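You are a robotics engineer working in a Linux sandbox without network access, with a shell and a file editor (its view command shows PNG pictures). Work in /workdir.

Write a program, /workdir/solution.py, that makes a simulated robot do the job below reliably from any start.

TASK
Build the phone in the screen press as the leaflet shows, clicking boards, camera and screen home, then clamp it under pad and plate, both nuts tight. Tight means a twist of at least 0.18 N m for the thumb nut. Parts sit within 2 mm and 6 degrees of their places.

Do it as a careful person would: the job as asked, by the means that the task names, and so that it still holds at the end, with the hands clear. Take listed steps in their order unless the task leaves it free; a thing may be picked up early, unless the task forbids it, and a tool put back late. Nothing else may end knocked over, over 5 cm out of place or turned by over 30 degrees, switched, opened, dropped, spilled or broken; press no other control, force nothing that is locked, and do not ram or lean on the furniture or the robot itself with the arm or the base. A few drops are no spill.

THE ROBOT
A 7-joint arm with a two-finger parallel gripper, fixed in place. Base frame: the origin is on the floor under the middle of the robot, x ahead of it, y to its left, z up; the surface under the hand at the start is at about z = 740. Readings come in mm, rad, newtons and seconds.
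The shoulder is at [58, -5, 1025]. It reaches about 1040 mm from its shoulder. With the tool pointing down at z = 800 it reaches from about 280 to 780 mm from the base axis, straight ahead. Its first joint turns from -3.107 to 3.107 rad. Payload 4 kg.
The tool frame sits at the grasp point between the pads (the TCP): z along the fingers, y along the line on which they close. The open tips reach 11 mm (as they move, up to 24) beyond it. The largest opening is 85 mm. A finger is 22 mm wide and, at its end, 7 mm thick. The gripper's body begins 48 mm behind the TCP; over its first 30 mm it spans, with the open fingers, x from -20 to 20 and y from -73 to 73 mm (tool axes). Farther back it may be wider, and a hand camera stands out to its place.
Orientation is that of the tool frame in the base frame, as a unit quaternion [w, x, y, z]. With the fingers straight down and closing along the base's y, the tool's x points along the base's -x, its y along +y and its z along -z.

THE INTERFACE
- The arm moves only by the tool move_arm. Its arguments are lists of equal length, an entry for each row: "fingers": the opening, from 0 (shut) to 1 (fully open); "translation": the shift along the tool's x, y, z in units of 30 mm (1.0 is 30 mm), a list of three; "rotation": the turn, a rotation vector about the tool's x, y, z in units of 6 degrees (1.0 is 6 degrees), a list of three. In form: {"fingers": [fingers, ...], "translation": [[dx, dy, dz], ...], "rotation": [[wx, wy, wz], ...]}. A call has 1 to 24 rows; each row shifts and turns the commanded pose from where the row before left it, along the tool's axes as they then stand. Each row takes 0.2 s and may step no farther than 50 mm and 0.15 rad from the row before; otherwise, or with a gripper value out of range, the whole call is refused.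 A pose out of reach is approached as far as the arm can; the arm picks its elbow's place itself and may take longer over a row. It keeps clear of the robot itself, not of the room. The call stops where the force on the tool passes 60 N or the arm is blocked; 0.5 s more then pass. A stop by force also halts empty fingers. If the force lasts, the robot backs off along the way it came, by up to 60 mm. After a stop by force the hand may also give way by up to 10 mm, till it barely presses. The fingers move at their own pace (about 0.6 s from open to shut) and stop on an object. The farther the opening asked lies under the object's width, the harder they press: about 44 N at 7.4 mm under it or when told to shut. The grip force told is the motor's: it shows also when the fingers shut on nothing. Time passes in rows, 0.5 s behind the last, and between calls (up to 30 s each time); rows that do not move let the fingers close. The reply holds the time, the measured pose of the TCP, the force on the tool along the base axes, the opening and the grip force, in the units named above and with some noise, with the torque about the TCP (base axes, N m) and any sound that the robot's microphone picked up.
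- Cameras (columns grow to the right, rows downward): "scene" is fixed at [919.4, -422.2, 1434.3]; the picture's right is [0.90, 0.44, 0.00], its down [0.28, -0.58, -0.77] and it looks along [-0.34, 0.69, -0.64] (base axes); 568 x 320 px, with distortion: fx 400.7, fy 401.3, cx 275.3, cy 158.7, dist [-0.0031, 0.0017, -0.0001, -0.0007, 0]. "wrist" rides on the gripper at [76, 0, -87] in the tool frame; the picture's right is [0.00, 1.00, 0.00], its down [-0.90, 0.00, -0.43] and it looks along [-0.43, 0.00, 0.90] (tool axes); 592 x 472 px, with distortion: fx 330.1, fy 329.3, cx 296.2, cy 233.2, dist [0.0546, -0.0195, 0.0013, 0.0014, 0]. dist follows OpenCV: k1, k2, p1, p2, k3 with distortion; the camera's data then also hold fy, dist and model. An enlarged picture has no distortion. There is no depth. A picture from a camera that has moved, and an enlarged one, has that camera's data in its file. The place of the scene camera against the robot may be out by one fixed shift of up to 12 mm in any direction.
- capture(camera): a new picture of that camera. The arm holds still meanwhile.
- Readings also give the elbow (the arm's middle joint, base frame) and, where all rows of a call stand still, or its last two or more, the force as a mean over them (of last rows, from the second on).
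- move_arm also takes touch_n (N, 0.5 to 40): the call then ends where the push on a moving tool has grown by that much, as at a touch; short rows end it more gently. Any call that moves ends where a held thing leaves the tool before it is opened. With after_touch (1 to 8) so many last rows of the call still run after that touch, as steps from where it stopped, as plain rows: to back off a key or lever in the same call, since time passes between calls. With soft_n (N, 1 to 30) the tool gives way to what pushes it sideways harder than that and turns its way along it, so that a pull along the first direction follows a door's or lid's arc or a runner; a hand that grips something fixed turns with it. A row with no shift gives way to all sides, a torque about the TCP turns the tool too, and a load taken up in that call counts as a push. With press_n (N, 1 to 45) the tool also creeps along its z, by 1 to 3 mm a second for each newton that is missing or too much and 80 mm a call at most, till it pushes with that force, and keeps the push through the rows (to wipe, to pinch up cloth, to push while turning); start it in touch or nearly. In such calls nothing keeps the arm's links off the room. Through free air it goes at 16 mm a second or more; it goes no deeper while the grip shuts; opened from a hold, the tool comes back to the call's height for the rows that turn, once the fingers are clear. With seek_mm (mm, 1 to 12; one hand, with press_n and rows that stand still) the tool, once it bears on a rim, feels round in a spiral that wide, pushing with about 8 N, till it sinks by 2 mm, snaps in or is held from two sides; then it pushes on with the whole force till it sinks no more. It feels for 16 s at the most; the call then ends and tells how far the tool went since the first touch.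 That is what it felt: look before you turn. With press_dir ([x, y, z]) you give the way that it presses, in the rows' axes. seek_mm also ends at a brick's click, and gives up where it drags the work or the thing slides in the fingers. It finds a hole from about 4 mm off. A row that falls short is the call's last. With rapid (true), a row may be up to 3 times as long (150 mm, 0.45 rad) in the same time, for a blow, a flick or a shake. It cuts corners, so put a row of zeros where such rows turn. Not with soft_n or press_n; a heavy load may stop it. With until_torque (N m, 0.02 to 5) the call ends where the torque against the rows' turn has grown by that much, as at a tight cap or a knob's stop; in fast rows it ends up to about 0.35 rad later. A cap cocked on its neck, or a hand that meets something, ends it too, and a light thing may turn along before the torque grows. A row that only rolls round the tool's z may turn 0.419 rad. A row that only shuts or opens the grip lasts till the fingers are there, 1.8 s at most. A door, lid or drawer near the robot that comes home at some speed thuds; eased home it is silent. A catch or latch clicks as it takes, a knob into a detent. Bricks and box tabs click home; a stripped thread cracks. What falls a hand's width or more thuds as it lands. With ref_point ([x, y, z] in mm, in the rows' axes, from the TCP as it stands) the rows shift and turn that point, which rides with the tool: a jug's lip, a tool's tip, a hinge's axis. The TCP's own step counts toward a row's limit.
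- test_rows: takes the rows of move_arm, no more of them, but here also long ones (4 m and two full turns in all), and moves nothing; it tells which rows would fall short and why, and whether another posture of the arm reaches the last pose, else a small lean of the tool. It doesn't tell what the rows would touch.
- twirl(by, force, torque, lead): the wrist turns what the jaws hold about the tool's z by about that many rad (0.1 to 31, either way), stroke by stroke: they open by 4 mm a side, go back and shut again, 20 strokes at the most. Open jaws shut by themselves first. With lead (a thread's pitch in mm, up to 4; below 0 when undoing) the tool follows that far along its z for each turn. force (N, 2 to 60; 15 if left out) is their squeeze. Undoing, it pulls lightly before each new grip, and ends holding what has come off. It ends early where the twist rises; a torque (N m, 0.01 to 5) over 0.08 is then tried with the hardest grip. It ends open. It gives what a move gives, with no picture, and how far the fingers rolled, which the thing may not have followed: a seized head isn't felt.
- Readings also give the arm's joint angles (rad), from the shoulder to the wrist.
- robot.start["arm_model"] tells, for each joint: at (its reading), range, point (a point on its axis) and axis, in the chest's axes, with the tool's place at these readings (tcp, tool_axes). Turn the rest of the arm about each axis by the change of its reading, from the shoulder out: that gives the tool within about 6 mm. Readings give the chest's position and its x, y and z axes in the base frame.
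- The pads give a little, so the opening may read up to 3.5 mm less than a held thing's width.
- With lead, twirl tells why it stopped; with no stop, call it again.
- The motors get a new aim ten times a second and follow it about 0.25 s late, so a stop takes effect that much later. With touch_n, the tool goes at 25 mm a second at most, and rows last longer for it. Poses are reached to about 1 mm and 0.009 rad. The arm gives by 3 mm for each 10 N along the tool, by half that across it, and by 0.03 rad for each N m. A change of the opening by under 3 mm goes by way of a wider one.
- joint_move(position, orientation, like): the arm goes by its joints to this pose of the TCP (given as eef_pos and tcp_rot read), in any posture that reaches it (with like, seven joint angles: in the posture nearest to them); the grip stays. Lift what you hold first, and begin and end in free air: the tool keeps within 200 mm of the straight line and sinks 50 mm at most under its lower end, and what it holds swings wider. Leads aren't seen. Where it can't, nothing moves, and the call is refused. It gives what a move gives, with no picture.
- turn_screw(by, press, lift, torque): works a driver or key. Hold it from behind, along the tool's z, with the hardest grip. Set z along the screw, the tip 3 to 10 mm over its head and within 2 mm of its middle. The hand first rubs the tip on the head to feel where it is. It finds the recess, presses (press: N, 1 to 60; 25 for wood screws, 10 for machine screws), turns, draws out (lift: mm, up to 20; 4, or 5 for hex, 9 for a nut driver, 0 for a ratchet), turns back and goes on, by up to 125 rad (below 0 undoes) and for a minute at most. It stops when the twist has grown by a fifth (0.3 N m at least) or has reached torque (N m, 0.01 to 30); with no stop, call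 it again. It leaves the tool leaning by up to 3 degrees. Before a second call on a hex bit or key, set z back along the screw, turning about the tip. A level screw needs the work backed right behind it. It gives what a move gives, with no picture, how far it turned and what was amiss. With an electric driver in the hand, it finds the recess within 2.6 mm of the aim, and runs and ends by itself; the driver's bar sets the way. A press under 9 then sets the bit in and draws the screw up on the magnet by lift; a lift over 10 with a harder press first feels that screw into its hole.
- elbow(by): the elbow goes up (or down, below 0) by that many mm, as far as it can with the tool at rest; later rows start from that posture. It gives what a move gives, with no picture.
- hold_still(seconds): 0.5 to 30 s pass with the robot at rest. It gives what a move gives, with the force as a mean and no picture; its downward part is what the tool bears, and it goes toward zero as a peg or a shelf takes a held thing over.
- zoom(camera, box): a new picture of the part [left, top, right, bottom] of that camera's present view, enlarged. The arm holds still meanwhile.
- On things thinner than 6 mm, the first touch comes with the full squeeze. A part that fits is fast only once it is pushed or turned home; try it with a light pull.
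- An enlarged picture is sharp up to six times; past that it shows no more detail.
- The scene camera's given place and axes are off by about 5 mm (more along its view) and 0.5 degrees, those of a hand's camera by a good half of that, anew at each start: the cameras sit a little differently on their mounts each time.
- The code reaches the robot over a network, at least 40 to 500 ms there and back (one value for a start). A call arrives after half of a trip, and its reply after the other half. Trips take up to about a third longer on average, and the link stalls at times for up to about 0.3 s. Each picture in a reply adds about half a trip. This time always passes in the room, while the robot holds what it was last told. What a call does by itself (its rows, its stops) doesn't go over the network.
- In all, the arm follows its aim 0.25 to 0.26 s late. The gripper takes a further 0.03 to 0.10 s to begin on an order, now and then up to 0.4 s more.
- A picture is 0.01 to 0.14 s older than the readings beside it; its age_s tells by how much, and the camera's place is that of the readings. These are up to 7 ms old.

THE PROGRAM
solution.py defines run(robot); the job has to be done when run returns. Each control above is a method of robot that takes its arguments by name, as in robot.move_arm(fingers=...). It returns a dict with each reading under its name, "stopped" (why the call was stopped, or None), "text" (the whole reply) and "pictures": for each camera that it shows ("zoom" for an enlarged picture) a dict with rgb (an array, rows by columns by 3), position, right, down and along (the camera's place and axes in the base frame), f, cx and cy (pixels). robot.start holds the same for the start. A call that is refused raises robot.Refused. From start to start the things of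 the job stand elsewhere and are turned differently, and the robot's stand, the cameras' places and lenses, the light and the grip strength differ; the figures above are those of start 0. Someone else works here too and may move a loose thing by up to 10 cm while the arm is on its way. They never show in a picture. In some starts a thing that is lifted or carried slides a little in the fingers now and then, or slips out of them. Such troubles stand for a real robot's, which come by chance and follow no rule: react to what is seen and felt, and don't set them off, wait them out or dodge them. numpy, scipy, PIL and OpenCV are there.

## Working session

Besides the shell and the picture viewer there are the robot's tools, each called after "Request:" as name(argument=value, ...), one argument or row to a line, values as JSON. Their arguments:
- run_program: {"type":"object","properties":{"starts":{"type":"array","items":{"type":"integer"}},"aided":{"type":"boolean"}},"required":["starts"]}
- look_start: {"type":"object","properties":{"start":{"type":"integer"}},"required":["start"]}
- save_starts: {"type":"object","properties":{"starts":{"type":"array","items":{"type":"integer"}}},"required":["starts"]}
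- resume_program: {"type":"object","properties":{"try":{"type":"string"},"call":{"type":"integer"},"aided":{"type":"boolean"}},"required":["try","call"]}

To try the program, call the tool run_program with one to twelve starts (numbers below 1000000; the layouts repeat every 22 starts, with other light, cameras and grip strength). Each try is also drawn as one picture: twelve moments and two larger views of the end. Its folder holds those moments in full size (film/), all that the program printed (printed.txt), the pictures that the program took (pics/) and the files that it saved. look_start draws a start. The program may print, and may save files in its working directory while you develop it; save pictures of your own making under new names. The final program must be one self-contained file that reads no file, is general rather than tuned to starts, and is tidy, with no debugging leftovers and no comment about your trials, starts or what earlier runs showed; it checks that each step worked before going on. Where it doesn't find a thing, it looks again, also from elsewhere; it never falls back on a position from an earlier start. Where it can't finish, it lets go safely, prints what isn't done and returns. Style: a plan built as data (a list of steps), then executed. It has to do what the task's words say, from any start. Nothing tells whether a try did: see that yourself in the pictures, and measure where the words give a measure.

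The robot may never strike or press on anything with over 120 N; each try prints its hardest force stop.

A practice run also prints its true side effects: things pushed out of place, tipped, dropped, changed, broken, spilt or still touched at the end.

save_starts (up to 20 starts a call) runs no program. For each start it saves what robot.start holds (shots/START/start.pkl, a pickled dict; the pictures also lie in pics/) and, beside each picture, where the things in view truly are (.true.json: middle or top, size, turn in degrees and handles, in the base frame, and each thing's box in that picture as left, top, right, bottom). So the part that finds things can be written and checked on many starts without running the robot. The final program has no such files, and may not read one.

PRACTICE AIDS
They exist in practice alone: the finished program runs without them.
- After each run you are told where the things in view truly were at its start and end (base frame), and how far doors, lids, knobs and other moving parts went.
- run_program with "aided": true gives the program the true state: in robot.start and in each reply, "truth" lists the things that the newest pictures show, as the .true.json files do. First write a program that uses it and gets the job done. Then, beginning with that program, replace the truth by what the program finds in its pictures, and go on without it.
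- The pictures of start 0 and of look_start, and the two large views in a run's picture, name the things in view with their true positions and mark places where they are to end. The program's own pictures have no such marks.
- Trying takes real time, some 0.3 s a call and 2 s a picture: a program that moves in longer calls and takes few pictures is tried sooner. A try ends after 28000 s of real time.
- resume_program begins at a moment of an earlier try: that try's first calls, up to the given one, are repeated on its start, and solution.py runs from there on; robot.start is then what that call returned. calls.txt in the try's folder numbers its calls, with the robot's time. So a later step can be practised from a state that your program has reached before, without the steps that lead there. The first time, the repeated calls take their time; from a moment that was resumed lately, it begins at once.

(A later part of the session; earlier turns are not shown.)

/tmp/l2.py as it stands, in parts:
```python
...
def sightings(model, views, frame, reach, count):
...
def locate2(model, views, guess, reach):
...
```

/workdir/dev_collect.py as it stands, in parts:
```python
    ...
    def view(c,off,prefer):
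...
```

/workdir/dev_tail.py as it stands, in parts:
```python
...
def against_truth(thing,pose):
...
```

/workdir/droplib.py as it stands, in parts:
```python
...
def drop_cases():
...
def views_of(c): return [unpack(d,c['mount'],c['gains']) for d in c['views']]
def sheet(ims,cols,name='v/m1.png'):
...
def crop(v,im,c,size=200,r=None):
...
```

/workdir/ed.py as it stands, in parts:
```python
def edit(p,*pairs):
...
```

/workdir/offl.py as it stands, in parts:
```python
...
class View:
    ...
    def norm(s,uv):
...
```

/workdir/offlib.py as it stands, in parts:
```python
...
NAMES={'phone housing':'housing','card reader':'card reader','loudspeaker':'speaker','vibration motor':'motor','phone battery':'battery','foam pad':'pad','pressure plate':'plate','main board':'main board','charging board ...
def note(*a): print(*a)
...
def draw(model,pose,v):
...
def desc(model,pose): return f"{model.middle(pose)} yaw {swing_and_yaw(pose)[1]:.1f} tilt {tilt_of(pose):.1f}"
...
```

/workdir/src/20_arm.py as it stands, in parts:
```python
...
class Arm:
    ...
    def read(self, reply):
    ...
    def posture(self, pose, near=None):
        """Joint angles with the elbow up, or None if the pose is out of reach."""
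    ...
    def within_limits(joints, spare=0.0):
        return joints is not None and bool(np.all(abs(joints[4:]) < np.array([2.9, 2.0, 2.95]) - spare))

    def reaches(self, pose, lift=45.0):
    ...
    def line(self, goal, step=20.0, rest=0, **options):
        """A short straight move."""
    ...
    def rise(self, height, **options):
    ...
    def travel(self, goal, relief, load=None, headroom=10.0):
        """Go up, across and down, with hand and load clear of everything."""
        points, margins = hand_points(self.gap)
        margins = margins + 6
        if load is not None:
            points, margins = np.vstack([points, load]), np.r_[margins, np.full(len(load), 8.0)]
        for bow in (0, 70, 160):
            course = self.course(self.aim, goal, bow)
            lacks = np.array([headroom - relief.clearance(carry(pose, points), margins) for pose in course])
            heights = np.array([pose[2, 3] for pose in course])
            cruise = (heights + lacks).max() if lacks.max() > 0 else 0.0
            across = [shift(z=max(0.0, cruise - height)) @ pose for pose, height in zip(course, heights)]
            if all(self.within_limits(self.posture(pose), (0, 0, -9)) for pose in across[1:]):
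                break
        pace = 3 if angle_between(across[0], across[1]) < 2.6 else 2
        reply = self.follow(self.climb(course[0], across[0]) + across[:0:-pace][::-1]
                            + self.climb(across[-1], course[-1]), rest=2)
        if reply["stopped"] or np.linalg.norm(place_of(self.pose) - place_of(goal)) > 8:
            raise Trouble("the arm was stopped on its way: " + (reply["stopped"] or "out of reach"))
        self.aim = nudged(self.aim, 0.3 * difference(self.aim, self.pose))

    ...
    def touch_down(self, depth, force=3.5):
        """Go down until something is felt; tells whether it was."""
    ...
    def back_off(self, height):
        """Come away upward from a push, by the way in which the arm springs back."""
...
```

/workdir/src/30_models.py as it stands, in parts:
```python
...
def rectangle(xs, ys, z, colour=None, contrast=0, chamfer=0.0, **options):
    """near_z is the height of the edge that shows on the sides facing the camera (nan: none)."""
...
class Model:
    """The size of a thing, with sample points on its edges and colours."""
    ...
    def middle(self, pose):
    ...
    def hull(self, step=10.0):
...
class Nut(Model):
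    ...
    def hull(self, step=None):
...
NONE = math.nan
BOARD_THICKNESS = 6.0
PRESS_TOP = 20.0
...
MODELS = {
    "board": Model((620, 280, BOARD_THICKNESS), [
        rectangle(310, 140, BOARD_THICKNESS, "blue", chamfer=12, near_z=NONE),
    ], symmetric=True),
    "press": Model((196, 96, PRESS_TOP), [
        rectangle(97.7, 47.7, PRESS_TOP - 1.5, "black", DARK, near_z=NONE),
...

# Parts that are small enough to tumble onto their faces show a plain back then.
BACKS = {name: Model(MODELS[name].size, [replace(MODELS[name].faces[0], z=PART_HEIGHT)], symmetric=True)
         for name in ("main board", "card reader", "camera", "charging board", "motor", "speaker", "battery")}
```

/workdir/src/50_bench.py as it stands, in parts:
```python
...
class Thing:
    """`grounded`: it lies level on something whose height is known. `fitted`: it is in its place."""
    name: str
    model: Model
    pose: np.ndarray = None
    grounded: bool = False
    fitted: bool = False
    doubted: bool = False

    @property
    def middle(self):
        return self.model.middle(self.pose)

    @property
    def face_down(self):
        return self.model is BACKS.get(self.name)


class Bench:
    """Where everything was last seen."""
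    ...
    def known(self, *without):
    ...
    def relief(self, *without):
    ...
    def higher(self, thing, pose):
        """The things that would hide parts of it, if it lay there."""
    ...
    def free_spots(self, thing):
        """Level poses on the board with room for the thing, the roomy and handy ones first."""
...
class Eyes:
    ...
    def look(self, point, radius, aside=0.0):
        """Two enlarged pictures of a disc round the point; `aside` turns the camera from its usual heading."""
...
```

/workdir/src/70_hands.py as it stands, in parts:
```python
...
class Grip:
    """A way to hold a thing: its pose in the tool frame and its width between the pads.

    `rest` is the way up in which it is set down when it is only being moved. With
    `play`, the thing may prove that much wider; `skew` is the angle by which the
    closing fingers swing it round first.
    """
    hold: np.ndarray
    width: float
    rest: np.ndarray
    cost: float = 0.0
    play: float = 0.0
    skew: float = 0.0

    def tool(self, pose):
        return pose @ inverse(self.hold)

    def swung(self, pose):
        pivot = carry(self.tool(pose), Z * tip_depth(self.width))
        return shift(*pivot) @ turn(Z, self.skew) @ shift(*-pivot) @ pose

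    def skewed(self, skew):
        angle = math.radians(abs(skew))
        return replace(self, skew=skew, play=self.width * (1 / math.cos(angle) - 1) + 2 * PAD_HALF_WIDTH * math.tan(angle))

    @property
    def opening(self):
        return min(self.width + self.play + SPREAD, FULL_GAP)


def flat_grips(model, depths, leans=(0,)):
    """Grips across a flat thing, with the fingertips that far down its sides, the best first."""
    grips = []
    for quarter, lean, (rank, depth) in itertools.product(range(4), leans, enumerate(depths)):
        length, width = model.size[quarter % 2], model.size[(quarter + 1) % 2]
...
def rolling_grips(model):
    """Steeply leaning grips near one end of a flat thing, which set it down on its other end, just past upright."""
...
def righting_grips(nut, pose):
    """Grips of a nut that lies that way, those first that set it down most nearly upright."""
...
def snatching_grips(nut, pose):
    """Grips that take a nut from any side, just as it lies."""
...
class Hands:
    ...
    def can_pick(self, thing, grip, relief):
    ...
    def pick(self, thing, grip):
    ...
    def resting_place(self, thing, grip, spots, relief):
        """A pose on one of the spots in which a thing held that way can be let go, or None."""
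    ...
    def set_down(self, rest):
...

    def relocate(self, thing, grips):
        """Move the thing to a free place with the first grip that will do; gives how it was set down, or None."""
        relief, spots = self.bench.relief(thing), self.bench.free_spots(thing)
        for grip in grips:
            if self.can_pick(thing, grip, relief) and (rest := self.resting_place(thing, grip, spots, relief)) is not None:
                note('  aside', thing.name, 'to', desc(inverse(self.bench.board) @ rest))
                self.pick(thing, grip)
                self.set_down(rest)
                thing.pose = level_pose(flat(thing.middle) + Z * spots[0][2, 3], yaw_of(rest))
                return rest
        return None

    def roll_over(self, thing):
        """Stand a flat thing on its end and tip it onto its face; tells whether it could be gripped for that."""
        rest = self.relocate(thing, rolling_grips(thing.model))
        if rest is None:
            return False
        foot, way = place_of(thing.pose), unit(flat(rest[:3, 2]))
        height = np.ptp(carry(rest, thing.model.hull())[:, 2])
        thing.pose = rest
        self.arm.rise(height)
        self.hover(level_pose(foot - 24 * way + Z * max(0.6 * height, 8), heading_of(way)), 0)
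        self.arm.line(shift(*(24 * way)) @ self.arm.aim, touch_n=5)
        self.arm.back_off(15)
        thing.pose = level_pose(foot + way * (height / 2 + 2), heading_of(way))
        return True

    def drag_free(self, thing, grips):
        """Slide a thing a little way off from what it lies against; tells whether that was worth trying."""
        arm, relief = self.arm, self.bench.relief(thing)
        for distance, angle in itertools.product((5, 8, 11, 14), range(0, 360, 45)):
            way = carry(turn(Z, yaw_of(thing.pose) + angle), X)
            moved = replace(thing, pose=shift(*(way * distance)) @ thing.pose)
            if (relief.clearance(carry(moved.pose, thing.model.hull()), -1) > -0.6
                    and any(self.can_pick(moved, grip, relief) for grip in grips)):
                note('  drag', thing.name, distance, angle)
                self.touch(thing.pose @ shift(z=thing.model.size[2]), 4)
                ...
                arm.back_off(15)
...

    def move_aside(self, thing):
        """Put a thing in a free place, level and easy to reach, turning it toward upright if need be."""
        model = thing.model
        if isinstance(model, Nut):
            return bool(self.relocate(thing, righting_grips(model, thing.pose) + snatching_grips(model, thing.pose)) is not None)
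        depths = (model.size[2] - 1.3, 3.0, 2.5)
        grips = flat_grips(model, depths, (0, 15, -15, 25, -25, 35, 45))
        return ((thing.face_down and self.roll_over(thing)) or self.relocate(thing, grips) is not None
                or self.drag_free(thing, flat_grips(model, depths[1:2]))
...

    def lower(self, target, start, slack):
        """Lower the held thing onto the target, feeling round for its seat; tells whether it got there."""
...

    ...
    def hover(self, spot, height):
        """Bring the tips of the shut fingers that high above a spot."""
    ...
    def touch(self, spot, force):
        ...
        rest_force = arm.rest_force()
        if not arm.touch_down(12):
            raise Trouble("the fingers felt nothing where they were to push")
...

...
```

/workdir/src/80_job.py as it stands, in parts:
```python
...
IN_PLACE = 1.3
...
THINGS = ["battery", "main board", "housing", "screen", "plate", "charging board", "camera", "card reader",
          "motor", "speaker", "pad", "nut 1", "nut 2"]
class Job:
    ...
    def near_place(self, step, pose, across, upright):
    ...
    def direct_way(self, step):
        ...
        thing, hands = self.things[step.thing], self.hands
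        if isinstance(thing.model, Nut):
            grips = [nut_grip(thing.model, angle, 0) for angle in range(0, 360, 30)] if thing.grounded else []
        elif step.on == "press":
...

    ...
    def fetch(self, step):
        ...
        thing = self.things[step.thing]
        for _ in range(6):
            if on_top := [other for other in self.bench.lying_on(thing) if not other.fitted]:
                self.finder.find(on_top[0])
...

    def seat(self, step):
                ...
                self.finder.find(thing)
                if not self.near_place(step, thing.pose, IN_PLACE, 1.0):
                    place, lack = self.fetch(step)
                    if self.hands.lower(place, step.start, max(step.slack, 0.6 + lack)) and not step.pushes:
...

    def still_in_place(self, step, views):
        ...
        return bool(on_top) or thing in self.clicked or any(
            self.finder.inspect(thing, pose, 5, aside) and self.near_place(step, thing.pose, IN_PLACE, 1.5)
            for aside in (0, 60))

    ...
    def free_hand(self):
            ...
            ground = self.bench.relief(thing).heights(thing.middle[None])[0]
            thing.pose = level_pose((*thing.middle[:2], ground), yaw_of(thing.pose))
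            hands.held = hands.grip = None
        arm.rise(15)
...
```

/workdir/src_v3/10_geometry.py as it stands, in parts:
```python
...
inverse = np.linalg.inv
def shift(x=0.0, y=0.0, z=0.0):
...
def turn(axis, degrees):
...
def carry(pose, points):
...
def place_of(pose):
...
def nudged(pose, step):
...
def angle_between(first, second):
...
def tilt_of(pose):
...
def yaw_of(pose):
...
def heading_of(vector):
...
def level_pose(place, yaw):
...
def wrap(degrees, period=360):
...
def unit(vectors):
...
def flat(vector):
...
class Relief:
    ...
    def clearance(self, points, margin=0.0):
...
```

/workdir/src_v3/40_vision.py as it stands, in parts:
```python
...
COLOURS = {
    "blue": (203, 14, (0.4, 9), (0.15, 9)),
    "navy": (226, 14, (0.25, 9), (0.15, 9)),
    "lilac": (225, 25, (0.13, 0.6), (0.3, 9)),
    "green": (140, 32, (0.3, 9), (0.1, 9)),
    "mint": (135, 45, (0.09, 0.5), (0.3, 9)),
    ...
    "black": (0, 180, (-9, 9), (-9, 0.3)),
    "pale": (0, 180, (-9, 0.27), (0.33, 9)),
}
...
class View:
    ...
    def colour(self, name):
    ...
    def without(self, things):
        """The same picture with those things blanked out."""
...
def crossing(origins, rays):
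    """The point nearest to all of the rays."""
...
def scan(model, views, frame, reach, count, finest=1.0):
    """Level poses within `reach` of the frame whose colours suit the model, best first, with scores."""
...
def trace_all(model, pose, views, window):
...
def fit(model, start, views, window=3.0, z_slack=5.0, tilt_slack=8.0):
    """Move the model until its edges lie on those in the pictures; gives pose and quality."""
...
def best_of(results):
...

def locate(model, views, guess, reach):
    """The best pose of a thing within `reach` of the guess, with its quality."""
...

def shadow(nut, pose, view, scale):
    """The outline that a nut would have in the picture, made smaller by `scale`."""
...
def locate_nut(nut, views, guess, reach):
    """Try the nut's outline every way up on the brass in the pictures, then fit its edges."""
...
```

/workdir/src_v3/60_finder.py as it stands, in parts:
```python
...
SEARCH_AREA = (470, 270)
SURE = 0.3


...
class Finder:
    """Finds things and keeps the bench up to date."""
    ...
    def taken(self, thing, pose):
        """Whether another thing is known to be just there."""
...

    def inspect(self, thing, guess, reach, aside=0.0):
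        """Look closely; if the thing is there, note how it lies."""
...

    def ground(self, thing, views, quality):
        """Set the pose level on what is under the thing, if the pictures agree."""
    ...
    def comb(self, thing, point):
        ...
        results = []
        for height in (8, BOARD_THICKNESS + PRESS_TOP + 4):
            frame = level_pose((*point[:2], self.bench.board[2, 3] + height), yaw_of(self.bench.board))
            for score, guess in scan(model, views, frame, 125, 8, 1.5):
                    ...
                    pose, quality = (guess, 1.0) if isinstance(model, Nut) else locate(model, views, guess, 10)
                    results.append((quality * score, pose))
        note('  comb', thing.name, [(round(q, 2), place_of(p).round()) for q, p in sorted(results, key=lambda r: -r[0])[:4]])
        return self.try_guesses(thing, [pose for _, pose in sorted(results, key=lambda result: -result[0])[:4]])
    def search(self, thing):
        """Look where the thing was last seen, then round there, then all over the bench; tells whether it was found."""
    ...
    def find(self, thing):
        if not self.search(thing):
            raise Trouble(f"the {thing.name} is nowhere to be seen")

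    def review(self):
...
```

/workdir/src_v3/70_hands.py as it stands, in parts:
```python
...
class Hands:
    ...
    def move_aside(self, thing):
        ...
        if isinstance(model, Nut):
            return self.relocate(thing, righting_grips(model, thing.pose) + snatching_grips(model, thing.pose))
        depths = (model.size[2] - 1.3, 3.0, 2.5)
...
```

```bash
cd /workdir && cat >> /tmp/l2.py <<'EOF'

COLOURS['slate']=(0,180,(-9,0.5),(-9,0.55))
def plain(size, face):
    x,y,z=size
    return Model(size,[rectangle(x/2,y/2,z,face.colour,face.contrast,near_z=NONE if face.near_z is not None else None)],symmetric=True)
def standing(size, face):
    x,y,z=size
    return Model(size,[rectangle(x/2,y/2-0.2,z,face.colour,near_z=0),rectangle(x/2,y/2-0.2,z,face.colour)],symmetric=True)
SIDES={}
for n in BACKS:
    m=MODELS[n]; x,y,z=m.size
    SIDES[n]=[m,BACKS[n]]+([standing((x,z,y),m.faces[0]),standing((y,z,x),m.faces[0])] if n in('card reader','camera','motor','speaker') else [])
EOF
cat > t_abs.py <<'EOF'
from droplib import *
import sys
from multiprocessing import Pool
cv2.setNumThreads(1)
exec(open('/tmp/l2.py').read())
C=drop_cases(); rng=np.random.default_rng(1)
INV={v:k for k,v in NAMES.items()}
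jobs=[]
for n in list(BACKS)+['screen']:
    r=MODELS[n].radius
    ks=[c['k'] for c in C if c['tag']=='dropped' and c['name']!=n and (MODELS[c['name']].radius<20)==(r<20) and np.linalg.norm((c['guess']-c['poses']['press'][:3,3])[:2])<125
        and all(np.linalg.norm((np.array(t['centre'])-c['guess'])[:2])>45+r for t in c['all'] if t['name']==INV[n])]
    jobs+=[(int(k),n) for k in rng.permutation(ks)[:10]]
jobs+=[(c['k'],c['name']) for c in C if 65<c['truth']['tilt']<115]
def one(j):
    k,n=j; c=C[k]; vs=views_of(c); guess=level_pose(c['guess']-Z*2.5,-45)
    return k,n,[locate2(m,vs,guess,25) for m in SIDES.get(n,[MODELS[n]])]
if __name__=='__main__':
    with Pool(2) as p: R=p.map(one,jobs,1)
    pickle.dump(R,open('/tmp/A.pkl','wb'))
    for n in list(BACKS)+['screen']:
        S=[r for r in R if r[1]==n and C[r[0]]['name']!=n]
        for i in range(len(S[0][2]) if S else 0): print(n,i,[(r[0],round(r[2][i][1],2)) for r in sorted(S,key=lambda r:-r[2][i][1])[:4]])
    for k,n,res in R:
        if C[k]['name']==n: print('edge',k,[(round(q,2),round(tilt_of(p)),np.linalg.norm(m.middle(p)-C[k]['truth']['centre']).round(1).item()) for (p,q),m in zip(res,SIDES[n])])
EOF
export OMP_NUM_THREADS=1 OPENBLAS_NUM_THREADS=1; time python t_abs.py
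```

```text
main board 0 [(129, 0.39), (39, 0.38), (38, 0.37), (182, 0.32)]
main board 1 [(130, 0.48), (129, 0.47), (69, 0.44), (163, 0.43)]
card reader 0 [(47, 0.46), (46, 0.4), (174, 0.37), (50, 0.35)]
card reader 1 [(46, 0.69), (47, 0.69), (149, 0.58), (122, 0.57)]
card reader 2 [(120, 0.71), (46, 0.64), (47, 0.62), (174, 0.62)]
card reader 3 [(46, 0.78), (119, 0.67), (47, 0.65), (120, 0.63)]
camera 0 [(77, 0.43), (176, 0.35), (42, 0.32), (119, 0.32)]
camera 1 [(42, 0.63), (170, 0.5), (173, 0.49), (92, 0.39)]
camera 2 [(42, 0.72), (37, 0.5), (35, 0.49), (170, 0.47)]
camera 3 [(42, 0.53), (173, 0.45), (36, 0.4), (170, 0.39)]
charging board 0 [(138, 0.47), (46, 0.44), (42, 0.43), (47, 0.42)]
charging board 1 [(46, 0.73), (47, 0.7), (34, 0.57), (142, 0.44)]
motor 0 [(15, 0.48), (178, 0.42), (138, 0.4), (144, 0.37)]
motor 1 [(15, 0.54), (138, 0.54), (142, 0.45), (178, 0.41)]
motor 2 [(178, 0.81), (144, 0.73), (15, 0.59), (142, 0.52)]
motor 3 [(12, 0.85), (178, 0.73), (144, 0.63), (15, 0.59)]
speaker 0 [(27, 0.45), (65, 0.34), (180, 0.26), (66, 0.24)]
speaker 1 [(161, 0.75), (169, 0.73), (180, 0.71), (173, 0.61)]
speaker 2 [(65, 0.79), (136, 0.72), (35, 0.64), (66, 0.61)]
speaker 3 [(65, 0.62), (136, 0.61), (173, 0.6), (27, 0.6)]
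battery 0 [(112, 0.34), (96, 0.34), (0, 0.33), (41, 0.33)]
battery 1 [(111, 0.75), (94, 0.65), (163, 0.61), (167, 0.61)]
screen 0 [(52, 0.55), (73, 0.42), (39, 0.32), (53, 0.29)]
edge 26 [(0.33, 53, 9.9), (0.53, 50, 6.0), (0.7, 4, 1.2), (0.76, 1, 1.2)]
edge 27 [(0.43, 60, 9.6), (0.5, 47, 9.9), (0.69, 9, 1.2), (0.84, 2, 1.1)]
edge 143 [(0.34, 13, 4.5), (0.63, 56, 14.0), (0.72, 15, 1.3), (0.8, 1, 1.3)]
edge 144 [(0.37, 20, 15.1), (0.54, 58, 7.2), (0.65, 2, 2.0), (0.81, 2, 0.7)]
real	5m40.517s
user	11m15.345s
sys	0m0.810s
```

```bash
cd /workdir && cat > t_abs2.py <<'EOF'
from droplib import *
exec(open('/tmp/l2.py').read())
C=drop_cases(); R=pickle.load(open('/tmp/A.pkl','rb'))
def relief_of(c,n):
    b=Bench(THINGS); b.board=c['board']; b.leaflet=(shift(9e3),(1,1))
    for k in ('press','housing'): b.things[k].pose=c['poses'][k]
    return b.relief()
def colours(m,p,vs):
    name,_,pts=m.colours[0]
    return [[round(float(v.read(v.colour(nm),carry(p,pt)).mean()),2) for nm,_,pt in m.colours] for v in vs]
ims=[]
for k,n,res in R:
    c=C[k]; vs=None
    for i,((p,q),m) in enumerate(zip(res,SIDES.get(n,[MODELS[n]]))):
        if q>(0.42 if i==0 else 0.62) and (c['name']!=n or i>1):
            vs=vs or views_of(c)
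            cl=relief_of(c,n).clearance(carry(p,m.hull(4)),-1)
            print(k,n,i,'TRUE' if c['name']==n else '',round(q,2),'tilt',round(tilt_of(p)),'clear',round(cl,1),colours(m,p,vs))
            if abs(cl)<3.5:
                cc=dict(c,name=n,truth=dict(centre=m.middle(p),tilt=i))
                ims+=[crop(v,draw(m,p,v),cc,170,m.radius+10) for v in vs]
sheet(ims,10)
EOF
python t_abs2.py
```

```text
120 card reader 2  0.71 tilt 43 clear 24.1 [[0.94, 0.32], [0.0, 0.0]]
120 card reader 3  0.63 tilt 48 clear 4.7 [[1.0, 0.17], [0.0, 0.14]]
47 card reader 0  0.46 tilt 66 clear -16.1 [[0.06, 0.0, 0.54], [1.0, 0.11, 0.25]]
47 card reader 1  0.69 tilt 56 clear -27.6 [[0.43, 0.05], [0.77, 0.21]]
47 card reader 2  0.62 tilt 4 clear -15.7 [[0.82, 0.0], [0.33, 0.09]]
47 card reader 3  0.65 tilt 26 clear -23.8 [[0.19, 0.15], [0.91, 0.09]]
174 card reader 2  0.62 tilt 76 clear -7.6 [[0.41, 0.24], [0.32, 0.8]]
46 card reader 1  0.69 tilt 13 clear 3.7 [[0.16, 0.0], [0.99, 0.41]]
46 card reader 2  0.64 tilt 29 clear -11.2 [[0.97, 0.09], [0.66, 0.21]]
46 card reader 3  0.78 tilt 2 clear -5.4 [[0.12, 0.04], [0.93, 0.4]]
119 card reader 3  0.67 tilt 47 clear -14.6 [[0.86, 0.19], [0.88, 0.39]]
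77 camera 0  0.43 tilt 63 clear 1.8 [[0.0, 0.0, 0.0], [0.24, 0.0, 0.0]]
42 camera 1  0.63 tilt 3 clear -5.8 [[0.29, 0.0], [0.0, 0.0]]
42 camera 2  0.72 tilt 11 clear 4.9 [[0.0, 0.03], [0.0, 0.0]]
46 charging board 0  0.44 tilt 13 clear -6.1 [[1.0, 0.34, 0.06, 0.09], [1.0, 0.41, 0.23, 0.09]]
46 charging board 1  0.73 tilt 6 clear -2.2 [[0.5, 0.0], [0.47, 0.0]]
42 charging board 0  0.43 tilt 33 clear -11.3 [[0.93, 0.0, 0.49, 0.0], [0.17, 0.0, 0.89, 0.0]]
138 charging board 0  0.47 tilt 59 clear -7.1 [[1.0, 0.03, 0.4, 0.02], [0.4, 0.0, 0.37, 0.03]]
47 charging board 0  0.42 tilt 5 clear -1.2 [[0.41, 0.47, 0.13, 0.0], [1.0, 0.33, 0.21, 0.0]]
47 charging board 1  0.7 tilt 0 clear -4.0 [[0.53, 0.01], [0.45, 0.0]]
12 motor 3  0.85 tilt 30 clear -0.4 [[0.0, 0.0], [0.0, 0.0]]
15 motor 0  0.48 tilt 6 clear 13.4 [[0.32, 0.0], [0.0, 0.11]]
178 motor 0  0.42 tilt 71 clear -2.7 [[0.0, 0.0], [0.0, 0.0]]
178 motor 2  0.81 tilt 56 clear 19.9 [[0.0, 0.0], [0.0, 0.0]]
178 motor 3  0.73 tilt 45 clear 24.9 [[0.0, 0.0], [0.0, 0.0]]
144 motor 2  0.73 tilt 16 clear 36.4 [[0.0, 0.0], [0.0, 0.0]]
144 motor 3  0.63 tilt 27 clear 29.5 [[0.0, 0.0], [0.0, 0.0]]
65 speaker 2  0.79 tilt 38 clear -13.5 [[0.9, 0.14], [0.99, 0.16]]
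65 speaker 3  0.62 tilt 36 clear -13.5 [[0.7, 0.12], [1.0, 0.23]]
161 speaker 1  0.75 tilt 1 clear -4.9 [[0.48, 0.23], [0.91, 0.47]]
136 speaker 2  0.72 tilt 8 clear -10.7 [[0.88, 0.26], [0.64, 0.09]]
27 speaker 0  0.45 tilt 84 clear -9.1 [[0.21, 0.06], [0.54, 0.28]]
169 speaker 1  0.73 tilt 26 clear -6.8 [[0.0, 0.0], [0.99, 0.42]]
35 speaker 2  0.64 tilt 54 clear -10.9 [[1.0, 0.25], [0.99, 0.21]]
180 speaker 1  0.71 tilt 16 clear 1.0 [[0.59, 0.18], [0.37, 0.4]]
111 battery 1  0.75 tilt 1 clear -40.7 [[0.09, 0.0], [0.82, 0.23]]
94 battery 1  0.65 tilt 20 clear 1.4 [[1.0, 0.39], [0.49, 0.19]]
52 screen 0  0.55 tilt 20 clear 3.1 [[0.54, 0.0, 0.0, 0.15], [0.49, 0.0, 0.0, 0.28]]
26 camera 2 TRUE 0.7 tilt 4 clear 1.2 [[0.91, 0.0], [0.84, 0.0]]
26 camera 3 TRUE 0.76 tilt 1 clear -0.2 [[1.0, 0.0], [0.96, 0.09]]
27 camera 2 TRUE 0.69 tilt 9 clear 0.6 [[0.84, 0.0], [0.87, 0.06]]
27 camera 3 TRUE 0.84 tilt 2 clear -0.6 [[1.0, 0.09], [1.0, 0.18]]
143 camera 2 TRUE 0.72 tilt 15 clear 4.2 [[1.0, 0.09], [0.86, 0.05]]
143 camera 3 TRUE 0.8 tilt 1 clear 5.4 [[1.0, 0.06], [1.0, 0.0]]
144 camera 2 TRUE 0.65 tilt 2 clear 7.0 [[0.89, 0.0], [0.89, 0.0]]
144 camera 3 TRUE 0.81 tilt 2 clear 4.7 [[1.0, 0.08], [1.0, 0.18]]
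```

View /workdir/v/m1.png

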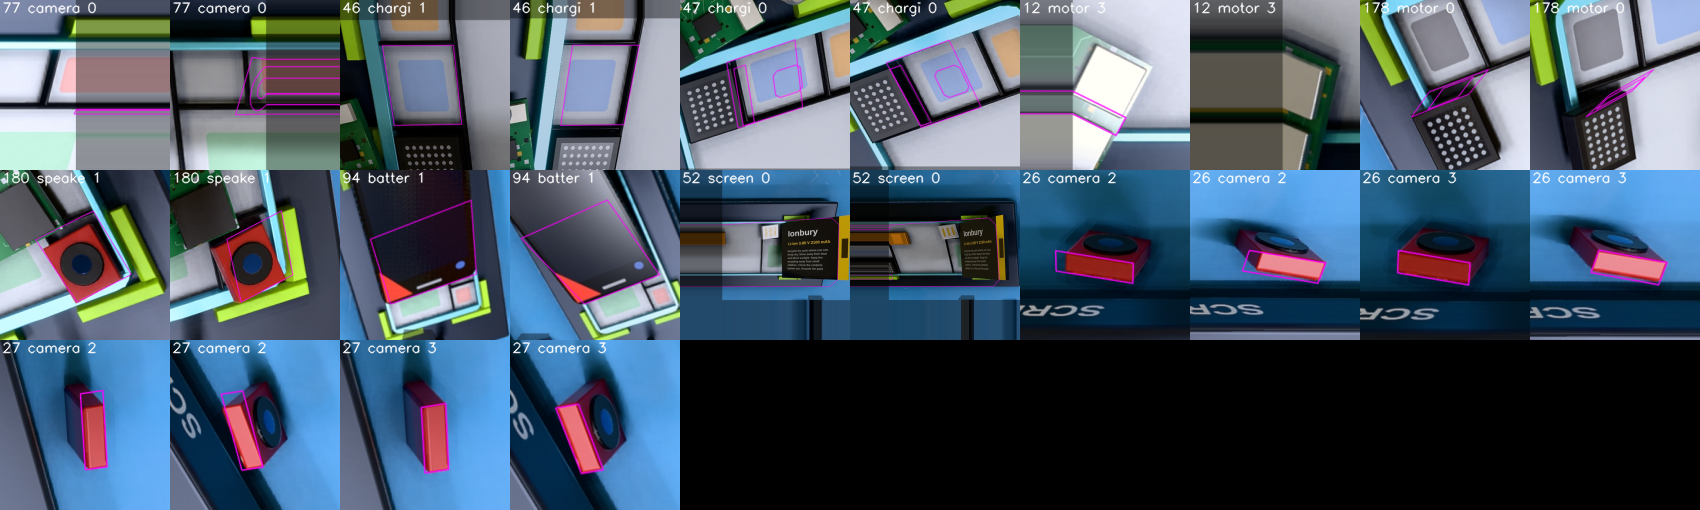

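```bash
cd /workdir && cat > t_true.py <<'EOF'
from droplib import *
exec(open('/tmp/l2.py').read())
C=drop_cases(); R=pickle.load(open('/tmp/R.pkl','rb'))
def relief_of(c,n):
    b=Bench(THINGS); b.board=c['board']; b.leaflet=(shift(9e3),(1,1))
    for k in ('press','housing'): b.things[k].pose=c['poses'][k]
    return b.relief()
acc={}
for k,n,t,e,et,q,_,p in R:
    if np.linalg.norm(e)>3: continue
    c=C[k]; m=MODELS[n] if t<90 else BACKS[n]; vs=views_of(c)
    sh=np.array([[float(v.read(v.colour(nm),carry(p,pt)).mean()) for nm,_,pt in m.colours] for v in vs])
    acc.setdefault((n,t>90),[]).append((sh.max(0),sh.min(0),relief_of(c,n).clearance(carry(p,m.hull(4)),-1),[nm for nm,_,_ in m.colours]))
for key,a in sorted(acc.items()):
    print(key,len(a),a[0][3],'best min',np.min([x[0] for x in a],0),'worst min',np.min([x[1] for x in a],0),'ring max',np.max([x[1][-1] for x in a]).round(2),'clear',np.percentile([x[2] for x in a],(0,15,85,100)).round(1))
EOF
python t_true.py
```

```text
('battery', False) 10 ['black', 'yellow', 'black'] best min [0.51 0.35 0.15] worst min [0.01 0.   0.05] ring max 0.38 clear [-0.7 -0.3  0.7  1.6]
('camera', False) 6 ['black', 'red', 'red'] best min [1.   0.69 0.  ] worst min [0.01 0.67 0.  ] ring max 0.0 clear [-0.8 -0.6  0.1  0.1]
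('camera', True) 16 ['red', 'red'] best min [1. 0.] worst min [0.58 0.  ] ring max 0.0 clear [-2.7 -1.3  0.5  3.6]
('card reader', False) 12 ['pale', 'straw', 'pale'] best min [1. 1. 0.] worst min [0.98 0.   0.  ] ring max 0.47 clear [-0.3 -0.2  0.2  0.5]
('card reader', True) 24 ['pale', 'pale'] best min [1. 0.] worst min [0.54 0.  ] ring max 0.0 clear [-2.3 -1.9 -0.7  0.5]
('charging board', False) 18 ['black', 'navy', 'pale', 'navy'] best min [0.41 0.66 1.   0.  ] worst min [0.   0.48 0.63 0.  ] ring max 0.24 clear [-2.  -1.6  0.1  0.2]
('charging board', True) 5 ['navy', 'navy'] best min [1. 0.] worst min [0.9 0. ] ring max 0.08 clear [-3.1 -2.6 -1.  -0. ]
('main board', False) 12 ['black', 'green', 'pale', 'green'] best min [0.64 0.83 1.   0.  ] worst min [0.   0.05 1.   0.  ] ring max 0.03 clear [-0.2  0.   1.9  2.5]
('main board', True) 9 ['green', 'green'] best min [0.99 0.  ] worst min [0.22 0.  ] ring max 0.0 clear [-1.5 -1.5 -0.6  0.9]
('motor', False) 8 ['orange', 'orange'] best min [0.83 0.  ] worst min [0.67 0.  ] ring max 0.0 clear [-0.3 -0.1  0.4  0.6]
('motor', True) 22 ['orange', 'orange'] best min [0.76 0.  ] worst min [0. 0.] ring max 0.0 clear [-2.7 -1.8 -0.   0.8]
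('screen', False) 8 ['black', 'navy', 'red', 'black'] best min [0.65 1.   1.   0.2 ] worst min [0.07 0.97 0.88 0.11] ring max 0.32 clear [-3.  -2.5  1.1  1.9]
('speaker', False) 10 ['black', 'black'] best min [0.68 0.18] worst min [0. 0.] ring max 0.31 clear [-0.3 -0.2  0.3  0.4]
('speaker', True) 16 ['black', 'black'] best min [0.53 0.  ] worst min [0. 0.] ring max 0.21 clear [-1.4 -1.2 -0.8  1.1]
```

```bash
cd /workdir && cat > t_back.py <<'EOF'
from droplib import *
C=drop_cases(); R=pickle.load(open('/tmp/R.pkl','rb'))
LOW={'main board':2.2,'charging board':2.2,'camera':0.8}
acc={}
for k,n,t,e,et,q,_,p in R:
    if t<115 or np.linalg.norm(e)>3: continue
    c=C[k]; vs=views_of(c); f=MODELS[n].faces[0]; x,y,z=MODELS[n].size
    start=shift(*(np.array(c['truth']['centre'])-BACKS[n].middle(p))*[0,0,1])@p
    for lab,faces in dict(top=[rectangle(x/2,y/2,5,f.colour)],none=[rectangle(x/2,y/2,5,f.colour,near_z=NONE)],low=[rectangle(x/2,y/2,5,f.colour,near_z=LOW.get(n,0))],
        low2=[rectangle(x/2,y/2,4.7,f.colour,near_z=LOW.get(n,0)+0.3)],
        both=[rectangle(x/2,y/2,4.7,f.colour,near_z=LOW.get(n,0)+0.3),rectangle(x/2-0.3,y/2-0.3,5,f.colour)]).items():
        m=Model((x,y,z),faces,symmetric=True)
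        pp,qq=fit(m,start,vs,2,20,20)
        acc.setdefault(n,{}).setdefault(lab,[]).append((m.middle(pp)[2]-c['truth']['centre'][2],tilt_of(pp)-(180-t),qq))
for n,d in acc.items():
    for lab,a in d.items():
        a=np.array(a); print(f"{n:15s}{lab:5s} z {np.median(a[:,0]):5.1f} [{a[:,0].min():5.1f} {a[:,0].max():5.1f}] tilt {np.median(abs(a[:,1])):4.1f} {abs(a[:,1]).max():4.1f} q {np.median(a[:,2]):.2f} {a[:,2].min():.2f}")
EOF
python t_back.py
```

```text
camera         top   z  -0.6 [ -1.6   0.8] tilt  8.0 10.8 q 0.81 0.70
camera         none  z  -1.0 [ -1.6   0.1] tilt  2.0  5.4 q 0.96 0.85
camera         low   z  -0.8 [ -1.3   0.0] tilt  1.8  9.9 q 0.85 0.70
camera         low2  z  -0.8 [ -1.2   0.3] tilt  1.8 18.1 q 0.86 0.74
camera         both  z  -0.6 [ -1.1   0.5] tilt  5.3  8.8 q 0.75 0.61
card reader    top   z  -1.4 [ -2.2  -0.6] tilt  4.0  6.7 q 0.80 0.70
card reader    none  z  -1.6 [ -3.2  -0.7] tilt  1.9  8.4 q 0.87 0.72
card reader    low   z  -1.6 [ -3.2  -0.4] tilt  3.7 16.8 q 0.71 0.56
card reader    low2  z  -1.2 [ -2.3   0.5] tilt  4.1 21.8 q 0.71 0.56
card reader    both  z  -1.1 [ -2.1  -0.5] tilt  4.6  9.0 q 0.76 0.67
speaker        top   z  -0.8 [ -1.4   0.3] tilt  7.1  9.1 q 0.73 0.64
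speaker        none  z  -1.1 [ -1.5  -0.9] tilt  1.3  4.3 q 0.93 0.71
speaker        low   z  -0.8 [ -1.4   0.1] tilt  3.1 13.8 q 0.84 0.44
speaker        low2  z  -0.8 [ -1.2  -0.1] tilt  1.3 14.5 q 0.86 0.64
speaker        both  z  -0.6 [ -1.1  -0.1] tilt  5.0  7.2 q 0.73 0.57
motor          top   z  -0.9 [ -1.8   0.2] tilt  3.5  7.6 q 0.84 0.64
motor          none  z  -0.9 [ -2.4  -0.1] tilt  1.5 10.0 q 0.92 0.81
motor          low   z  -0.7 [ -1.9   1.1] tilt  2.9 13.0 q 0.82 0.62
motor          low2  z  -0.5 [ -1.9   1.1] tilt  2.1 14.6 q 0.86 0.70
motor          both  z  -0.5 [ -1.5   0.9] tilt  4.3  9.0 q 0.80 0.70
main board     top   z  -0.8 [ -1.7  -0.3] tilt  3.4  5.1 q 0.78 0.67
main board     none  z  -1.1 [ -1.8  -0.9] tilt  0.9  3.5 q 0.92 0.84
main board     low   z  -1.0 [ -1.8   0.3] tilt  2.2  6.0 q 0.80 0.71
main board     low2  z  -0.7 [ -1.5   0.3] tilt  2.1  5.9 q 0.78 0.69
main board     both  z  -0.6 [ -1.4  -0.2] tilt  1.3  2.3 q 0.78 0.66
charging board top   z  -1.1 [ -1.8  -0.7] tilt  4.9 10.4 q 0.74 0.65
charging board none  z  -2.0 [ -2.3  -0.3] tilt  1.2 10.1 q 0.91 0.64
charging board low   z  -1.1 [ -1.8   0.5] tilt  6.4  9.7 q 0.78 0.65
charging board low2  z  -1.1 [ -1.5   0.6] tilt  6.2  8.4 q 0.82 0.70
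charging board both  z  -0.9 [ -1.4   0.2] tilt  5.3  6.7 q 0.73 0.63
```

```bash
cd /workdir && cat > /tmp/e3.py <<'EOF'
from ed import edit
edit('src/20_arm.py',
 ('''        return joints is not None and bool(np.all(abs(joints[4:]) < np.array([2.9, 2.0, 2.95]) - spare))
''','''        """The wrist also has to stay bent downward, or it would wind itself up."""
        return (joints is not None and joints[5] * math.cos(joints[4]) > 0.2
                and bool(np.all(abs(joints[4:]) < np.array([2.9, 2.0, 2.95]) - spare)))
'''),
 (("        for bow in (0, 70, 160):","        pace = 3 if"),'''        ways = []
        for bow in (0, 70, 160):
            course = self.course(self.aim, goal, bow)
            lacks = np.array([headroom - relief.clearance(carry(pose, points), margins) for pose in course])
            heights = np.array([pose[2, 3] for pose in course])
            cruise = (heights + lacks).max() if lacks.max() > 0 else 0.0
            across = [shift(z=max(0.0, cruise - height)) @ pose for pose, height in zip(course, heights)]
            faults = np.mean([not self.within_limits(self.posture(pose), (0, 0, -9)) for pose in across[1:]])
            ways.append((faults, course, across))
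            if not faults:
                break
        _, course, across = min(ways, key=lambda way: way[0])
'''))
edit('src/30_models.py',
 (("# Parts that are small enough",None),'''
def other_sides(name, colour, stands):
    """A part as it looks on its face and, if it can stand so, on its long and on its short edge."""
    x, y, z = MODELS[name].size
    back = Model((x, y, z), [rectangle(x / 2, y / 2, z - 0.4, colour, near_z=NONE)], symmetric=True)
    edges = [Model((length, z, height), [rectangle(length / 2, z / 2 - 0.2, height, colour, near_z=near)
                                         for near in (0, height)], symmetric=True)
             for length, height in ((x, y), (y, x)) if stands]
    return [back, *edges]


# The parts that are small enough to tumble when they fall.
OTHER_SIDES = {name: other_sides(name, colour, stands) for name, colour, stands in [
    ("main board", "green", False), ("charging board", "navy", False), ("card reader", "pale", True),
    ("camera", "red", True), ("motor", "orange", True), ("speaker", "slate", True)]}


'''))
edit('src/40_vision.py',
 ('''    "pale": (0''','''    "slate": (0, 180, (-9, 0.48), (-9, 0.55)),
    "pale": (0'''),
 (("def locate(model, views, guess, reach):","def shadow("),'''def sightings(model, views, frame, reach):
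    """Scored poses, parallel to the frame, that the colours in the pictures suggest."""
    found = [scan(model, [view], frame, reach, 2) for view in views]
    paired = []
    for choice in itertools.product(*found):
        first = choice[0][1]
        if all(abs(wrap(angle_between(first, pose), 180 if model.symmetric else 360)) < 25 for _, pose in choice):
            tops = [carry(pose, Z * model.size[2]) for _, pose in choice]
            top = crossing([view.eye for view in views], [unit(top - view.eye) for top, view in zip(tops, views)])
            if len(views) > 1 and abs(top[2] - tops[0][2]) < 45:
                paired.append((np.mean([score for score, _ in choice]) + 0.05, shift(*(top - tops[0])) @ first))
    return paired + [one[0] for one in found]


def search_window(model):
    return float(np.clip(model.radius / 7, 2.0, 5.0))


def locate(model, views, guess, reach):
    """The best pose of a more or less level thing within `reach` of the guess, with its quality."""
    if isinstance(model, Nut):
        return locate_nut(model, views, guess, reach)
    starts = [guess] + [pose for _, pose in sightings(model, views, level_pose(place_of(guess), yaw_of(guess)), reach)]
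    pose, quality = best_of(fit(model, start, views, search_window(model), 20, 20) for start in starts)
    sight = np.mean([view.eye for view in views], axis=0) - place_of(pose)
    rises = (0, 4, -4, 8, -8) if quality < 0.65 else ()
    starts = [pose] + [level_pose(place_of(pose) + sight * rise / sight[2], yaw_of(pose)) for rise in rises]
    return best_of([(pose, quality)] + [fit(model, start, views, 0.6 * search_window(model), 20, 20) for start in starts])


def credit(model, pose, views, support):
    """From 0 to 1: whether all the model's colours show; a plain one also has to rest on the support."""
    shares = []
    for name, wanted, points in model.colours:
        points = carry(pose, points)
        shown = [(view, view.read(view.open, points) > 0.9) for view in views]
        seen = [view.read(view.colour(name), points)[part].mean() for view, part in shown if part.mean() > 0.3]
        if wanted and (seen or support):
            shares.append(max(seen, default=0.0))
    if not shares or tilt_of(pose) > (62 if model.size[1] > model.size[2] else 35):
        return 0.0
    if support is None:
        return float(np.clip((sorted(shares)[len(shares) // 5] - 0.1) / 0.4, 0.02, 1))
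    gap = support.clearance(carry(pose, model.hull(4)), -1)
    return float(np.clip((min(shares) - 0.45) / 0.35, 0.02, 1) * np.clip(min(gap + 4, 8 - gap) / 2, 0.02, 1))


SLANTS = [turn(Z, heading) @ turn(Y, tilt) @ turn(Z, -heading)
          for tilt, step in ((0, 360), (25, 60), (45, 40)) for heading in range(0, 360, step)]


def rummage(model, views, guess, reach, support=None):
    """A slower search, for a thing that may lie aslant or among clutter; gives pose and quality."""
    dice, results = np.random.default_rng(0), []

    def consider(start, window):
        pose, quality = fit(model, start, views, window, 20, 20)
        twins = [k for k, (other, _) in enumerate(results)
                 if np.linalg.norm(place_of(other) - place_of(pose)) < 1.5 and angle_between(other, pose) < 4]
        results.append(best_of([(pose, quality * credit(model, pose, views, support))]
                               + [results.pop(k) for k in twins[::-1]]))
        results.sort(key=lambda result: -result[1])

    def jostled(pose):
        sight = unit(views[dice.integers(len(views))].eye - place_of(pose))
        steps = [np.r_[sight * dice.normal(0, 5), 0, 0, 0],
                 np.r_[dice.normal(0, 2 + model.radius / 20, 2), 0, 0, 0, dice.normal(0, 0.1)],
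                 np.r_[0, 0, 0, dice.normal(0, 0.2, 2), 0]]
        return nudged(pose, dice.permutation(steps)[:dice.integers(1, 3)].sum(axis=0))

    window, frame = search_window(model), level_pose(place_of(guess), yaw_of(guess))
    consider(guess, window)
    for slants, rounds, enough in ((SLANTS[:1], 40, 0.62), (SLANTS, 80, 0)):
        seen = [one for slant in slants for one in sightings(model, views, frame @ slant, reach)]
        for _, start in sorted(seen, key=lambda one: -one[0])[:30]:
            consider(start, window)
        for _ in range(rounds):
            if results[0][1] < 0.8:
                consider(jostled(results[int(dice.exponential(1.5)) % len(results)][0]), window * dice.uniform(0.5, 1.2))
        if results[0][1] > enough:
            break
    return results[0]


def shows_marks(model, pose, views):
    """Whether the lines across a part's face show, which its back lacks."""
    traced = trace_all(Model(model.size, model.faces[1:]), pose, views, 1.0)
    hits = (traced["weight"] * np.exp(-(traced["miss"] / 0.4) ** 2))[~traced["lengthwise"]] if traced else ()
    return len(hits) > 0 and np.mean(hits) > 0.2


'''))
edit('src/50_bench.py',
 (('    """`grounded`: it lies','    name: str'),'''    """A thing as last seen.

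    `model` is the side of it that is up. `grounded`: it lies level on something
    whose height is known. `fitted`: it is in its place. `doubted`: it was missed
    when the hand came for it. `tumbled`: it may have turned over.
    """
'''),
 ('''    doubted: bool = False
''','''    doubted: bool = False
    tumbled: bool = False
'''),
 ('''    @property
    def face_down(self):
        return self.model is BACKS.get(self.name)
''','''    @property
    def sides(self):
        """The sides that may be up, its face first."""
        return [MODELS[self.name.rstrip(" 12")], *OTHER_SIDES.get(self.name, ())]

    @property
    def face_up(self):
        return self.model is self.sides[0]
'''))
edit('src/60_finder.py',
 (("    def inspect(self, thing, guess, reach, aside=0.0):","    def ground("),'''    def identify(self, thing, views, guess, reach):
        """How the thing lies in those pictures: pose, quality and the side that is up."""
        face, *others = thing.sides
        pose, quality = locate(face, views, guess, reach)
        if quality < CLEAR and not isinstance(face, Nut):
            pose, quality = best_of([(pose, quality), rummage(face, views, pose if quality > SURE else guess, reach)])
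        if thing.tumbled and others:
            quality *= shows_marks(face, pose, views)
            if quality < 0.5:
                support = self.bench.relief(thing)
                other = best_of((*rummage(side, views, guess, reach, support), side) for side in others)
                if other[1] > CLEAR:
                    return other
        return pose, quality, face

    def inspect(self, thing, guess, reach, aside=0.0):
        """Look closely; if the thing is there, note how it lies."""
        radius = thing.sides[0].radius
        try:
            views = self.eyes.look(thing.model.middle(guess), radius + reach + 2, aside)
        except Trouble:
            return False
        results = [(*self.identify(thing, views, guess, reach), views)]
        cover = [other for other in self.bench.higher(thing, results[0][0] if results[0][1] > SURE else guess)
                 if np.linalg.norm(other.middle - place_of(guess)) < radius + other.model.radius]
        if cover:
            views = [view.without(cover) for view in views]
            results.append((*self.identify(thing, views, guess, reach), views))
        pose, quality, side, views = best_of(results)
        note('  look', thing.name, 'q', quality, against_truth(replace(thing, model=side), pose), 'side' * thing.sides.index(side))
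        if quality < SURE or self.taken(thing, pose):
            return False
        thing.model, thing.pose, thing.grounded = side, pose, False
        thing.tumbled &= not thing.face_up or quality < CLEAR
        self.ground(thing, views, quality)
        return True

'''),
 ("SURE = 0.3\n","SURE, CLEAR = 0.3, 0.6\n"),
 ('''        model = thing.model
        try:
            views = self.eyes.look(point, 120 + model.radius)''','''        try:
            views = self.eyes.look(point, 120 + thing.model.radius)'''),
 ('''        for height in (8, BOARD_THICKNESS + PRESS_TOP + 4):
''','''        for model, height in itertools.product(thing.sides[:1 + thing.tumbled], (8, BOARD_THICKNESS + PRESS_TOP + 4)):
'''),
 ('''                    results.append((quality * score, pose))
''','''                    plain = model is not thing.sides[0]
                    results.append((quality * score * (0.3 + 0.4 * credit(model, pose, views, relief) if plain else 1), pose))
'''),
 ('''        if not self.search(thing):
''','''        if not self.search(thing):
            thing.tumbled = True
'''))
edit('src/70_hands.py',
 (("    def relocate(self, thing, grips):","    def drag_free("),'''    def relocate(self, thing, grips):
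        """Move the thing to a free place with the first grip that will do; tells whether one did."""
        relief, spots = self.bench.relief(thing), self.bench.free_spots(thing)
        for grip in grips:
            if self.can_pick(thing, grip, relief) and (rest := self.resting_place(thing, grip, spots, relief)) is not None:
                note('  aside', thing.name, 'to', desc(inverse(self.bench.board) @ rest))
                self.pick(thing, grip)
                self.set_down(rest)
                return True
        return False

    def tip_over(self, thing, way):
        """Push over a thing that stands on its edge on the board."""
        arm, way = self.arm, unit(flat(way))
        foot = flat(thing.middle) + Z * (self.bench.board[2, 3] + BOARD_THICKNESS)
        height = np.ptp(carry(thing.pose, thing.model.hull())[:, 2])
        arm.rise(height)
        self.hover(level_pose(foot - 20 * way + Z * max(0.6 * height, 8), heading_of(way)), 20)
        thing.pose, thing.tumbled = level_pose(foot + way * (height / 2 + 2), heading_of(way)), True
        if not arm.touch_down(20):
            arm.line(shift(*(20 * way)) @ arm.aim, touch_n=5)
        arm.back_off(15)

    def turn_over(self, thing):
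        """Bring a flat part that is not face up a quarter or half turn on; tells whether it could be gripped for that."""
        on_edge = thing.model is not thing.sides[1]
        if not self.relocate(thing, flat_grips(thing.model, (7, 4)) if on_edge else rolling_grips(thing.model)):
            return False
        self.tip_over(thing, thing.pose[:3, 1 if on_edge else 2])
        return True

'''),
 ("return bool(self.relocate(thing, righting_grips(model, thing.pose) + snatching_grips(model, thing.pose)) is not None)","return self.relocate(thing, righting_grips(model, thing.pose) + snatching_grips(model, thing.pose))"),
 (("        return ((thing.face_down","    def lower("),'''        return ((not thing.face_up and self.turn_over(thing)) or self.relocate(thing, grips)
                or self.drag_free(thing, flat_grips(model, depths[1:2]))
                or self.relocate(thing, (grip.skewed(skew) for skew in (12, -12, 22, -22, 32, -32) for grip in grips)))

'''),
 ("if not arm.touch_down(12):","if not arm.touch_down(15):"))
edit('src/80_job.py',
 ('''        if isinstance(thing.model, Nut):
            grips = [nut_grip''','''        if not thing.face_up:
            return None
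        if isinstance(thing.model, Nut):
            grips = [nut_grip'''),
 ("                if not self.near_place(step, thing.pose, IN_PLACE, 1.0):\n                    place, lack","                if not (thing.face_up and self.near_place(step, thing.pose, IN_PLACE, 1.0)):\n                    place, lack"),
 ("            self.finder.inspect(thing, pose, 5, aside) and self.near_place(step, thing.pose, IN_PLACE, 1.5)\n","            self.finder.inspect(thing, pose, 5, aside) and thing.face_up\n            and self.near_place(step, thing.pose, IN_PLACE, 1.5)\n"),
 ("        for _ in range(6):\n            if on_top","        for _ in range(7):\n            if on_top"),
 ('''            thing.pose = level_pose((*thing.middle[:2], ground), yaw_of(thing.pose))
''','''            thing.pose, thing.tumbled = level_pose((*thing.middle[:2], ground), yaw_of(thing.pose)), True
'''))
EOF
PYTHONPATH=. python /tmp/e3.py && ./build.sh && cat > t_ident.py <<'EOF'
from droplib import *
import sys
from multiprocessing import Pool
cv2.setNumThreads(1)
C=drop_cases(); rng=np.random.default_rng(1); INV={v:k for k,v in NAMES.items()}
def finder_of(c):
    b=Bench(THINGS); b.board=c['board']; b.leaflet=(shift(9e3),(1,1))
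    for k in ('press','housing'): b.things[k].pose=c['poses'][k]
    return Finder(None,None,b,None)
def one(j):
    k,n=j; c=C[k]; f=finder_of(c); th=f.bench.things[n]; th.tumbled=True; t0=time.time()
    pose,q,side=f.identify(th,views_of(c),level_pose(c['guess']-Z*2.5,-45),25)
    return k,n,c['truth']['tilt'],side.middle(pose)-c['truth']['centre'],tilt_of(pose),q,time.time()-t0,pose,th.sides.index(side)
if sys.argv[1]=='true': jobs=[(c['k'],c['name']) for c in C]
else:
    jobs=[]
    for n in list(OTHER_SIDES)+['battery','screen']:
        r=MODELS[n].radius
        ks=[c['k'] for c in C if c['tag']=='dropped' and c['name']!=n and (MODELS[c['name']].radius<20)==(r<20) and np.linalg.norm((c['guess']-c['poses']['press'][:3,3])[:2])<125
            and all(np.linalg.norm((np.array(t['centre'])-c['guess'])[:2])>45+r for t in c['all'] if t['name']==INV[n])]
        jobs+=[(int(k),n) for k in rng.permutation(ks)[:int(sys.argv[1])]]
if __name__=='__main__':
    with Pool(2) as p: R=p.map(one,jobs,1)
    pickle.dump(R,open('/tmp/R.pkl','wb'))
    for k,n,t,e,tt,q,dt,p,s in R:
        if sys.argv[1]=='true':
            want=0 if t<65 else 1 if t>115 else 2
            if min(s,2)!=want or np.linalg.norm(e)>2.6 or abs(tt-(t,180-t,abs(t-90))[want])>7 or q<0.5: print(k,n,t,'side',s,e.round(1),round(tt),'q',round(q,2))
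        elif q>0.25: print(k,n,'side',s,round(tt),'q',round(q,2))
    print(len(R),'time',np.mean([r[6] for r in R]).round(1),max(r[6] for r in R))
EOF
export OMP_NUM_THREADS=1 OPENBLAS_NUM_THREADS=1; time python t_ident.py true
```

```text
2322 solution.py
61 camera 180 side 1 [0.8 1.7 1. ] 14 q 0.91
62 camera 180 side 0 [12.   5.3  4.2] 49 q 0.53
63 card reader 180 side 1 [0.6 2.6 1.5] 6 q 0.81
67 motor 18 side 0 [ 4.1 -2.4  2.4] 20 q 0.63
83 card reader 180 side 1 [ 0.4  0.7 -1.3] 7 q 0.82
85 card reader 180 side 1 [3.1 2.3 2.3] 5 q 0.85
121 charging board 0 side 0 [ 0.1 -1.  -0.3] 9 q 0.59
177 speaker 18 side 0 [-1.   1.7 -0.3] 37 q 0.64
183 time 5.0 16.758464574813843
real	7m42.921s
user	15m16.358s
sys	0m1.786s
```

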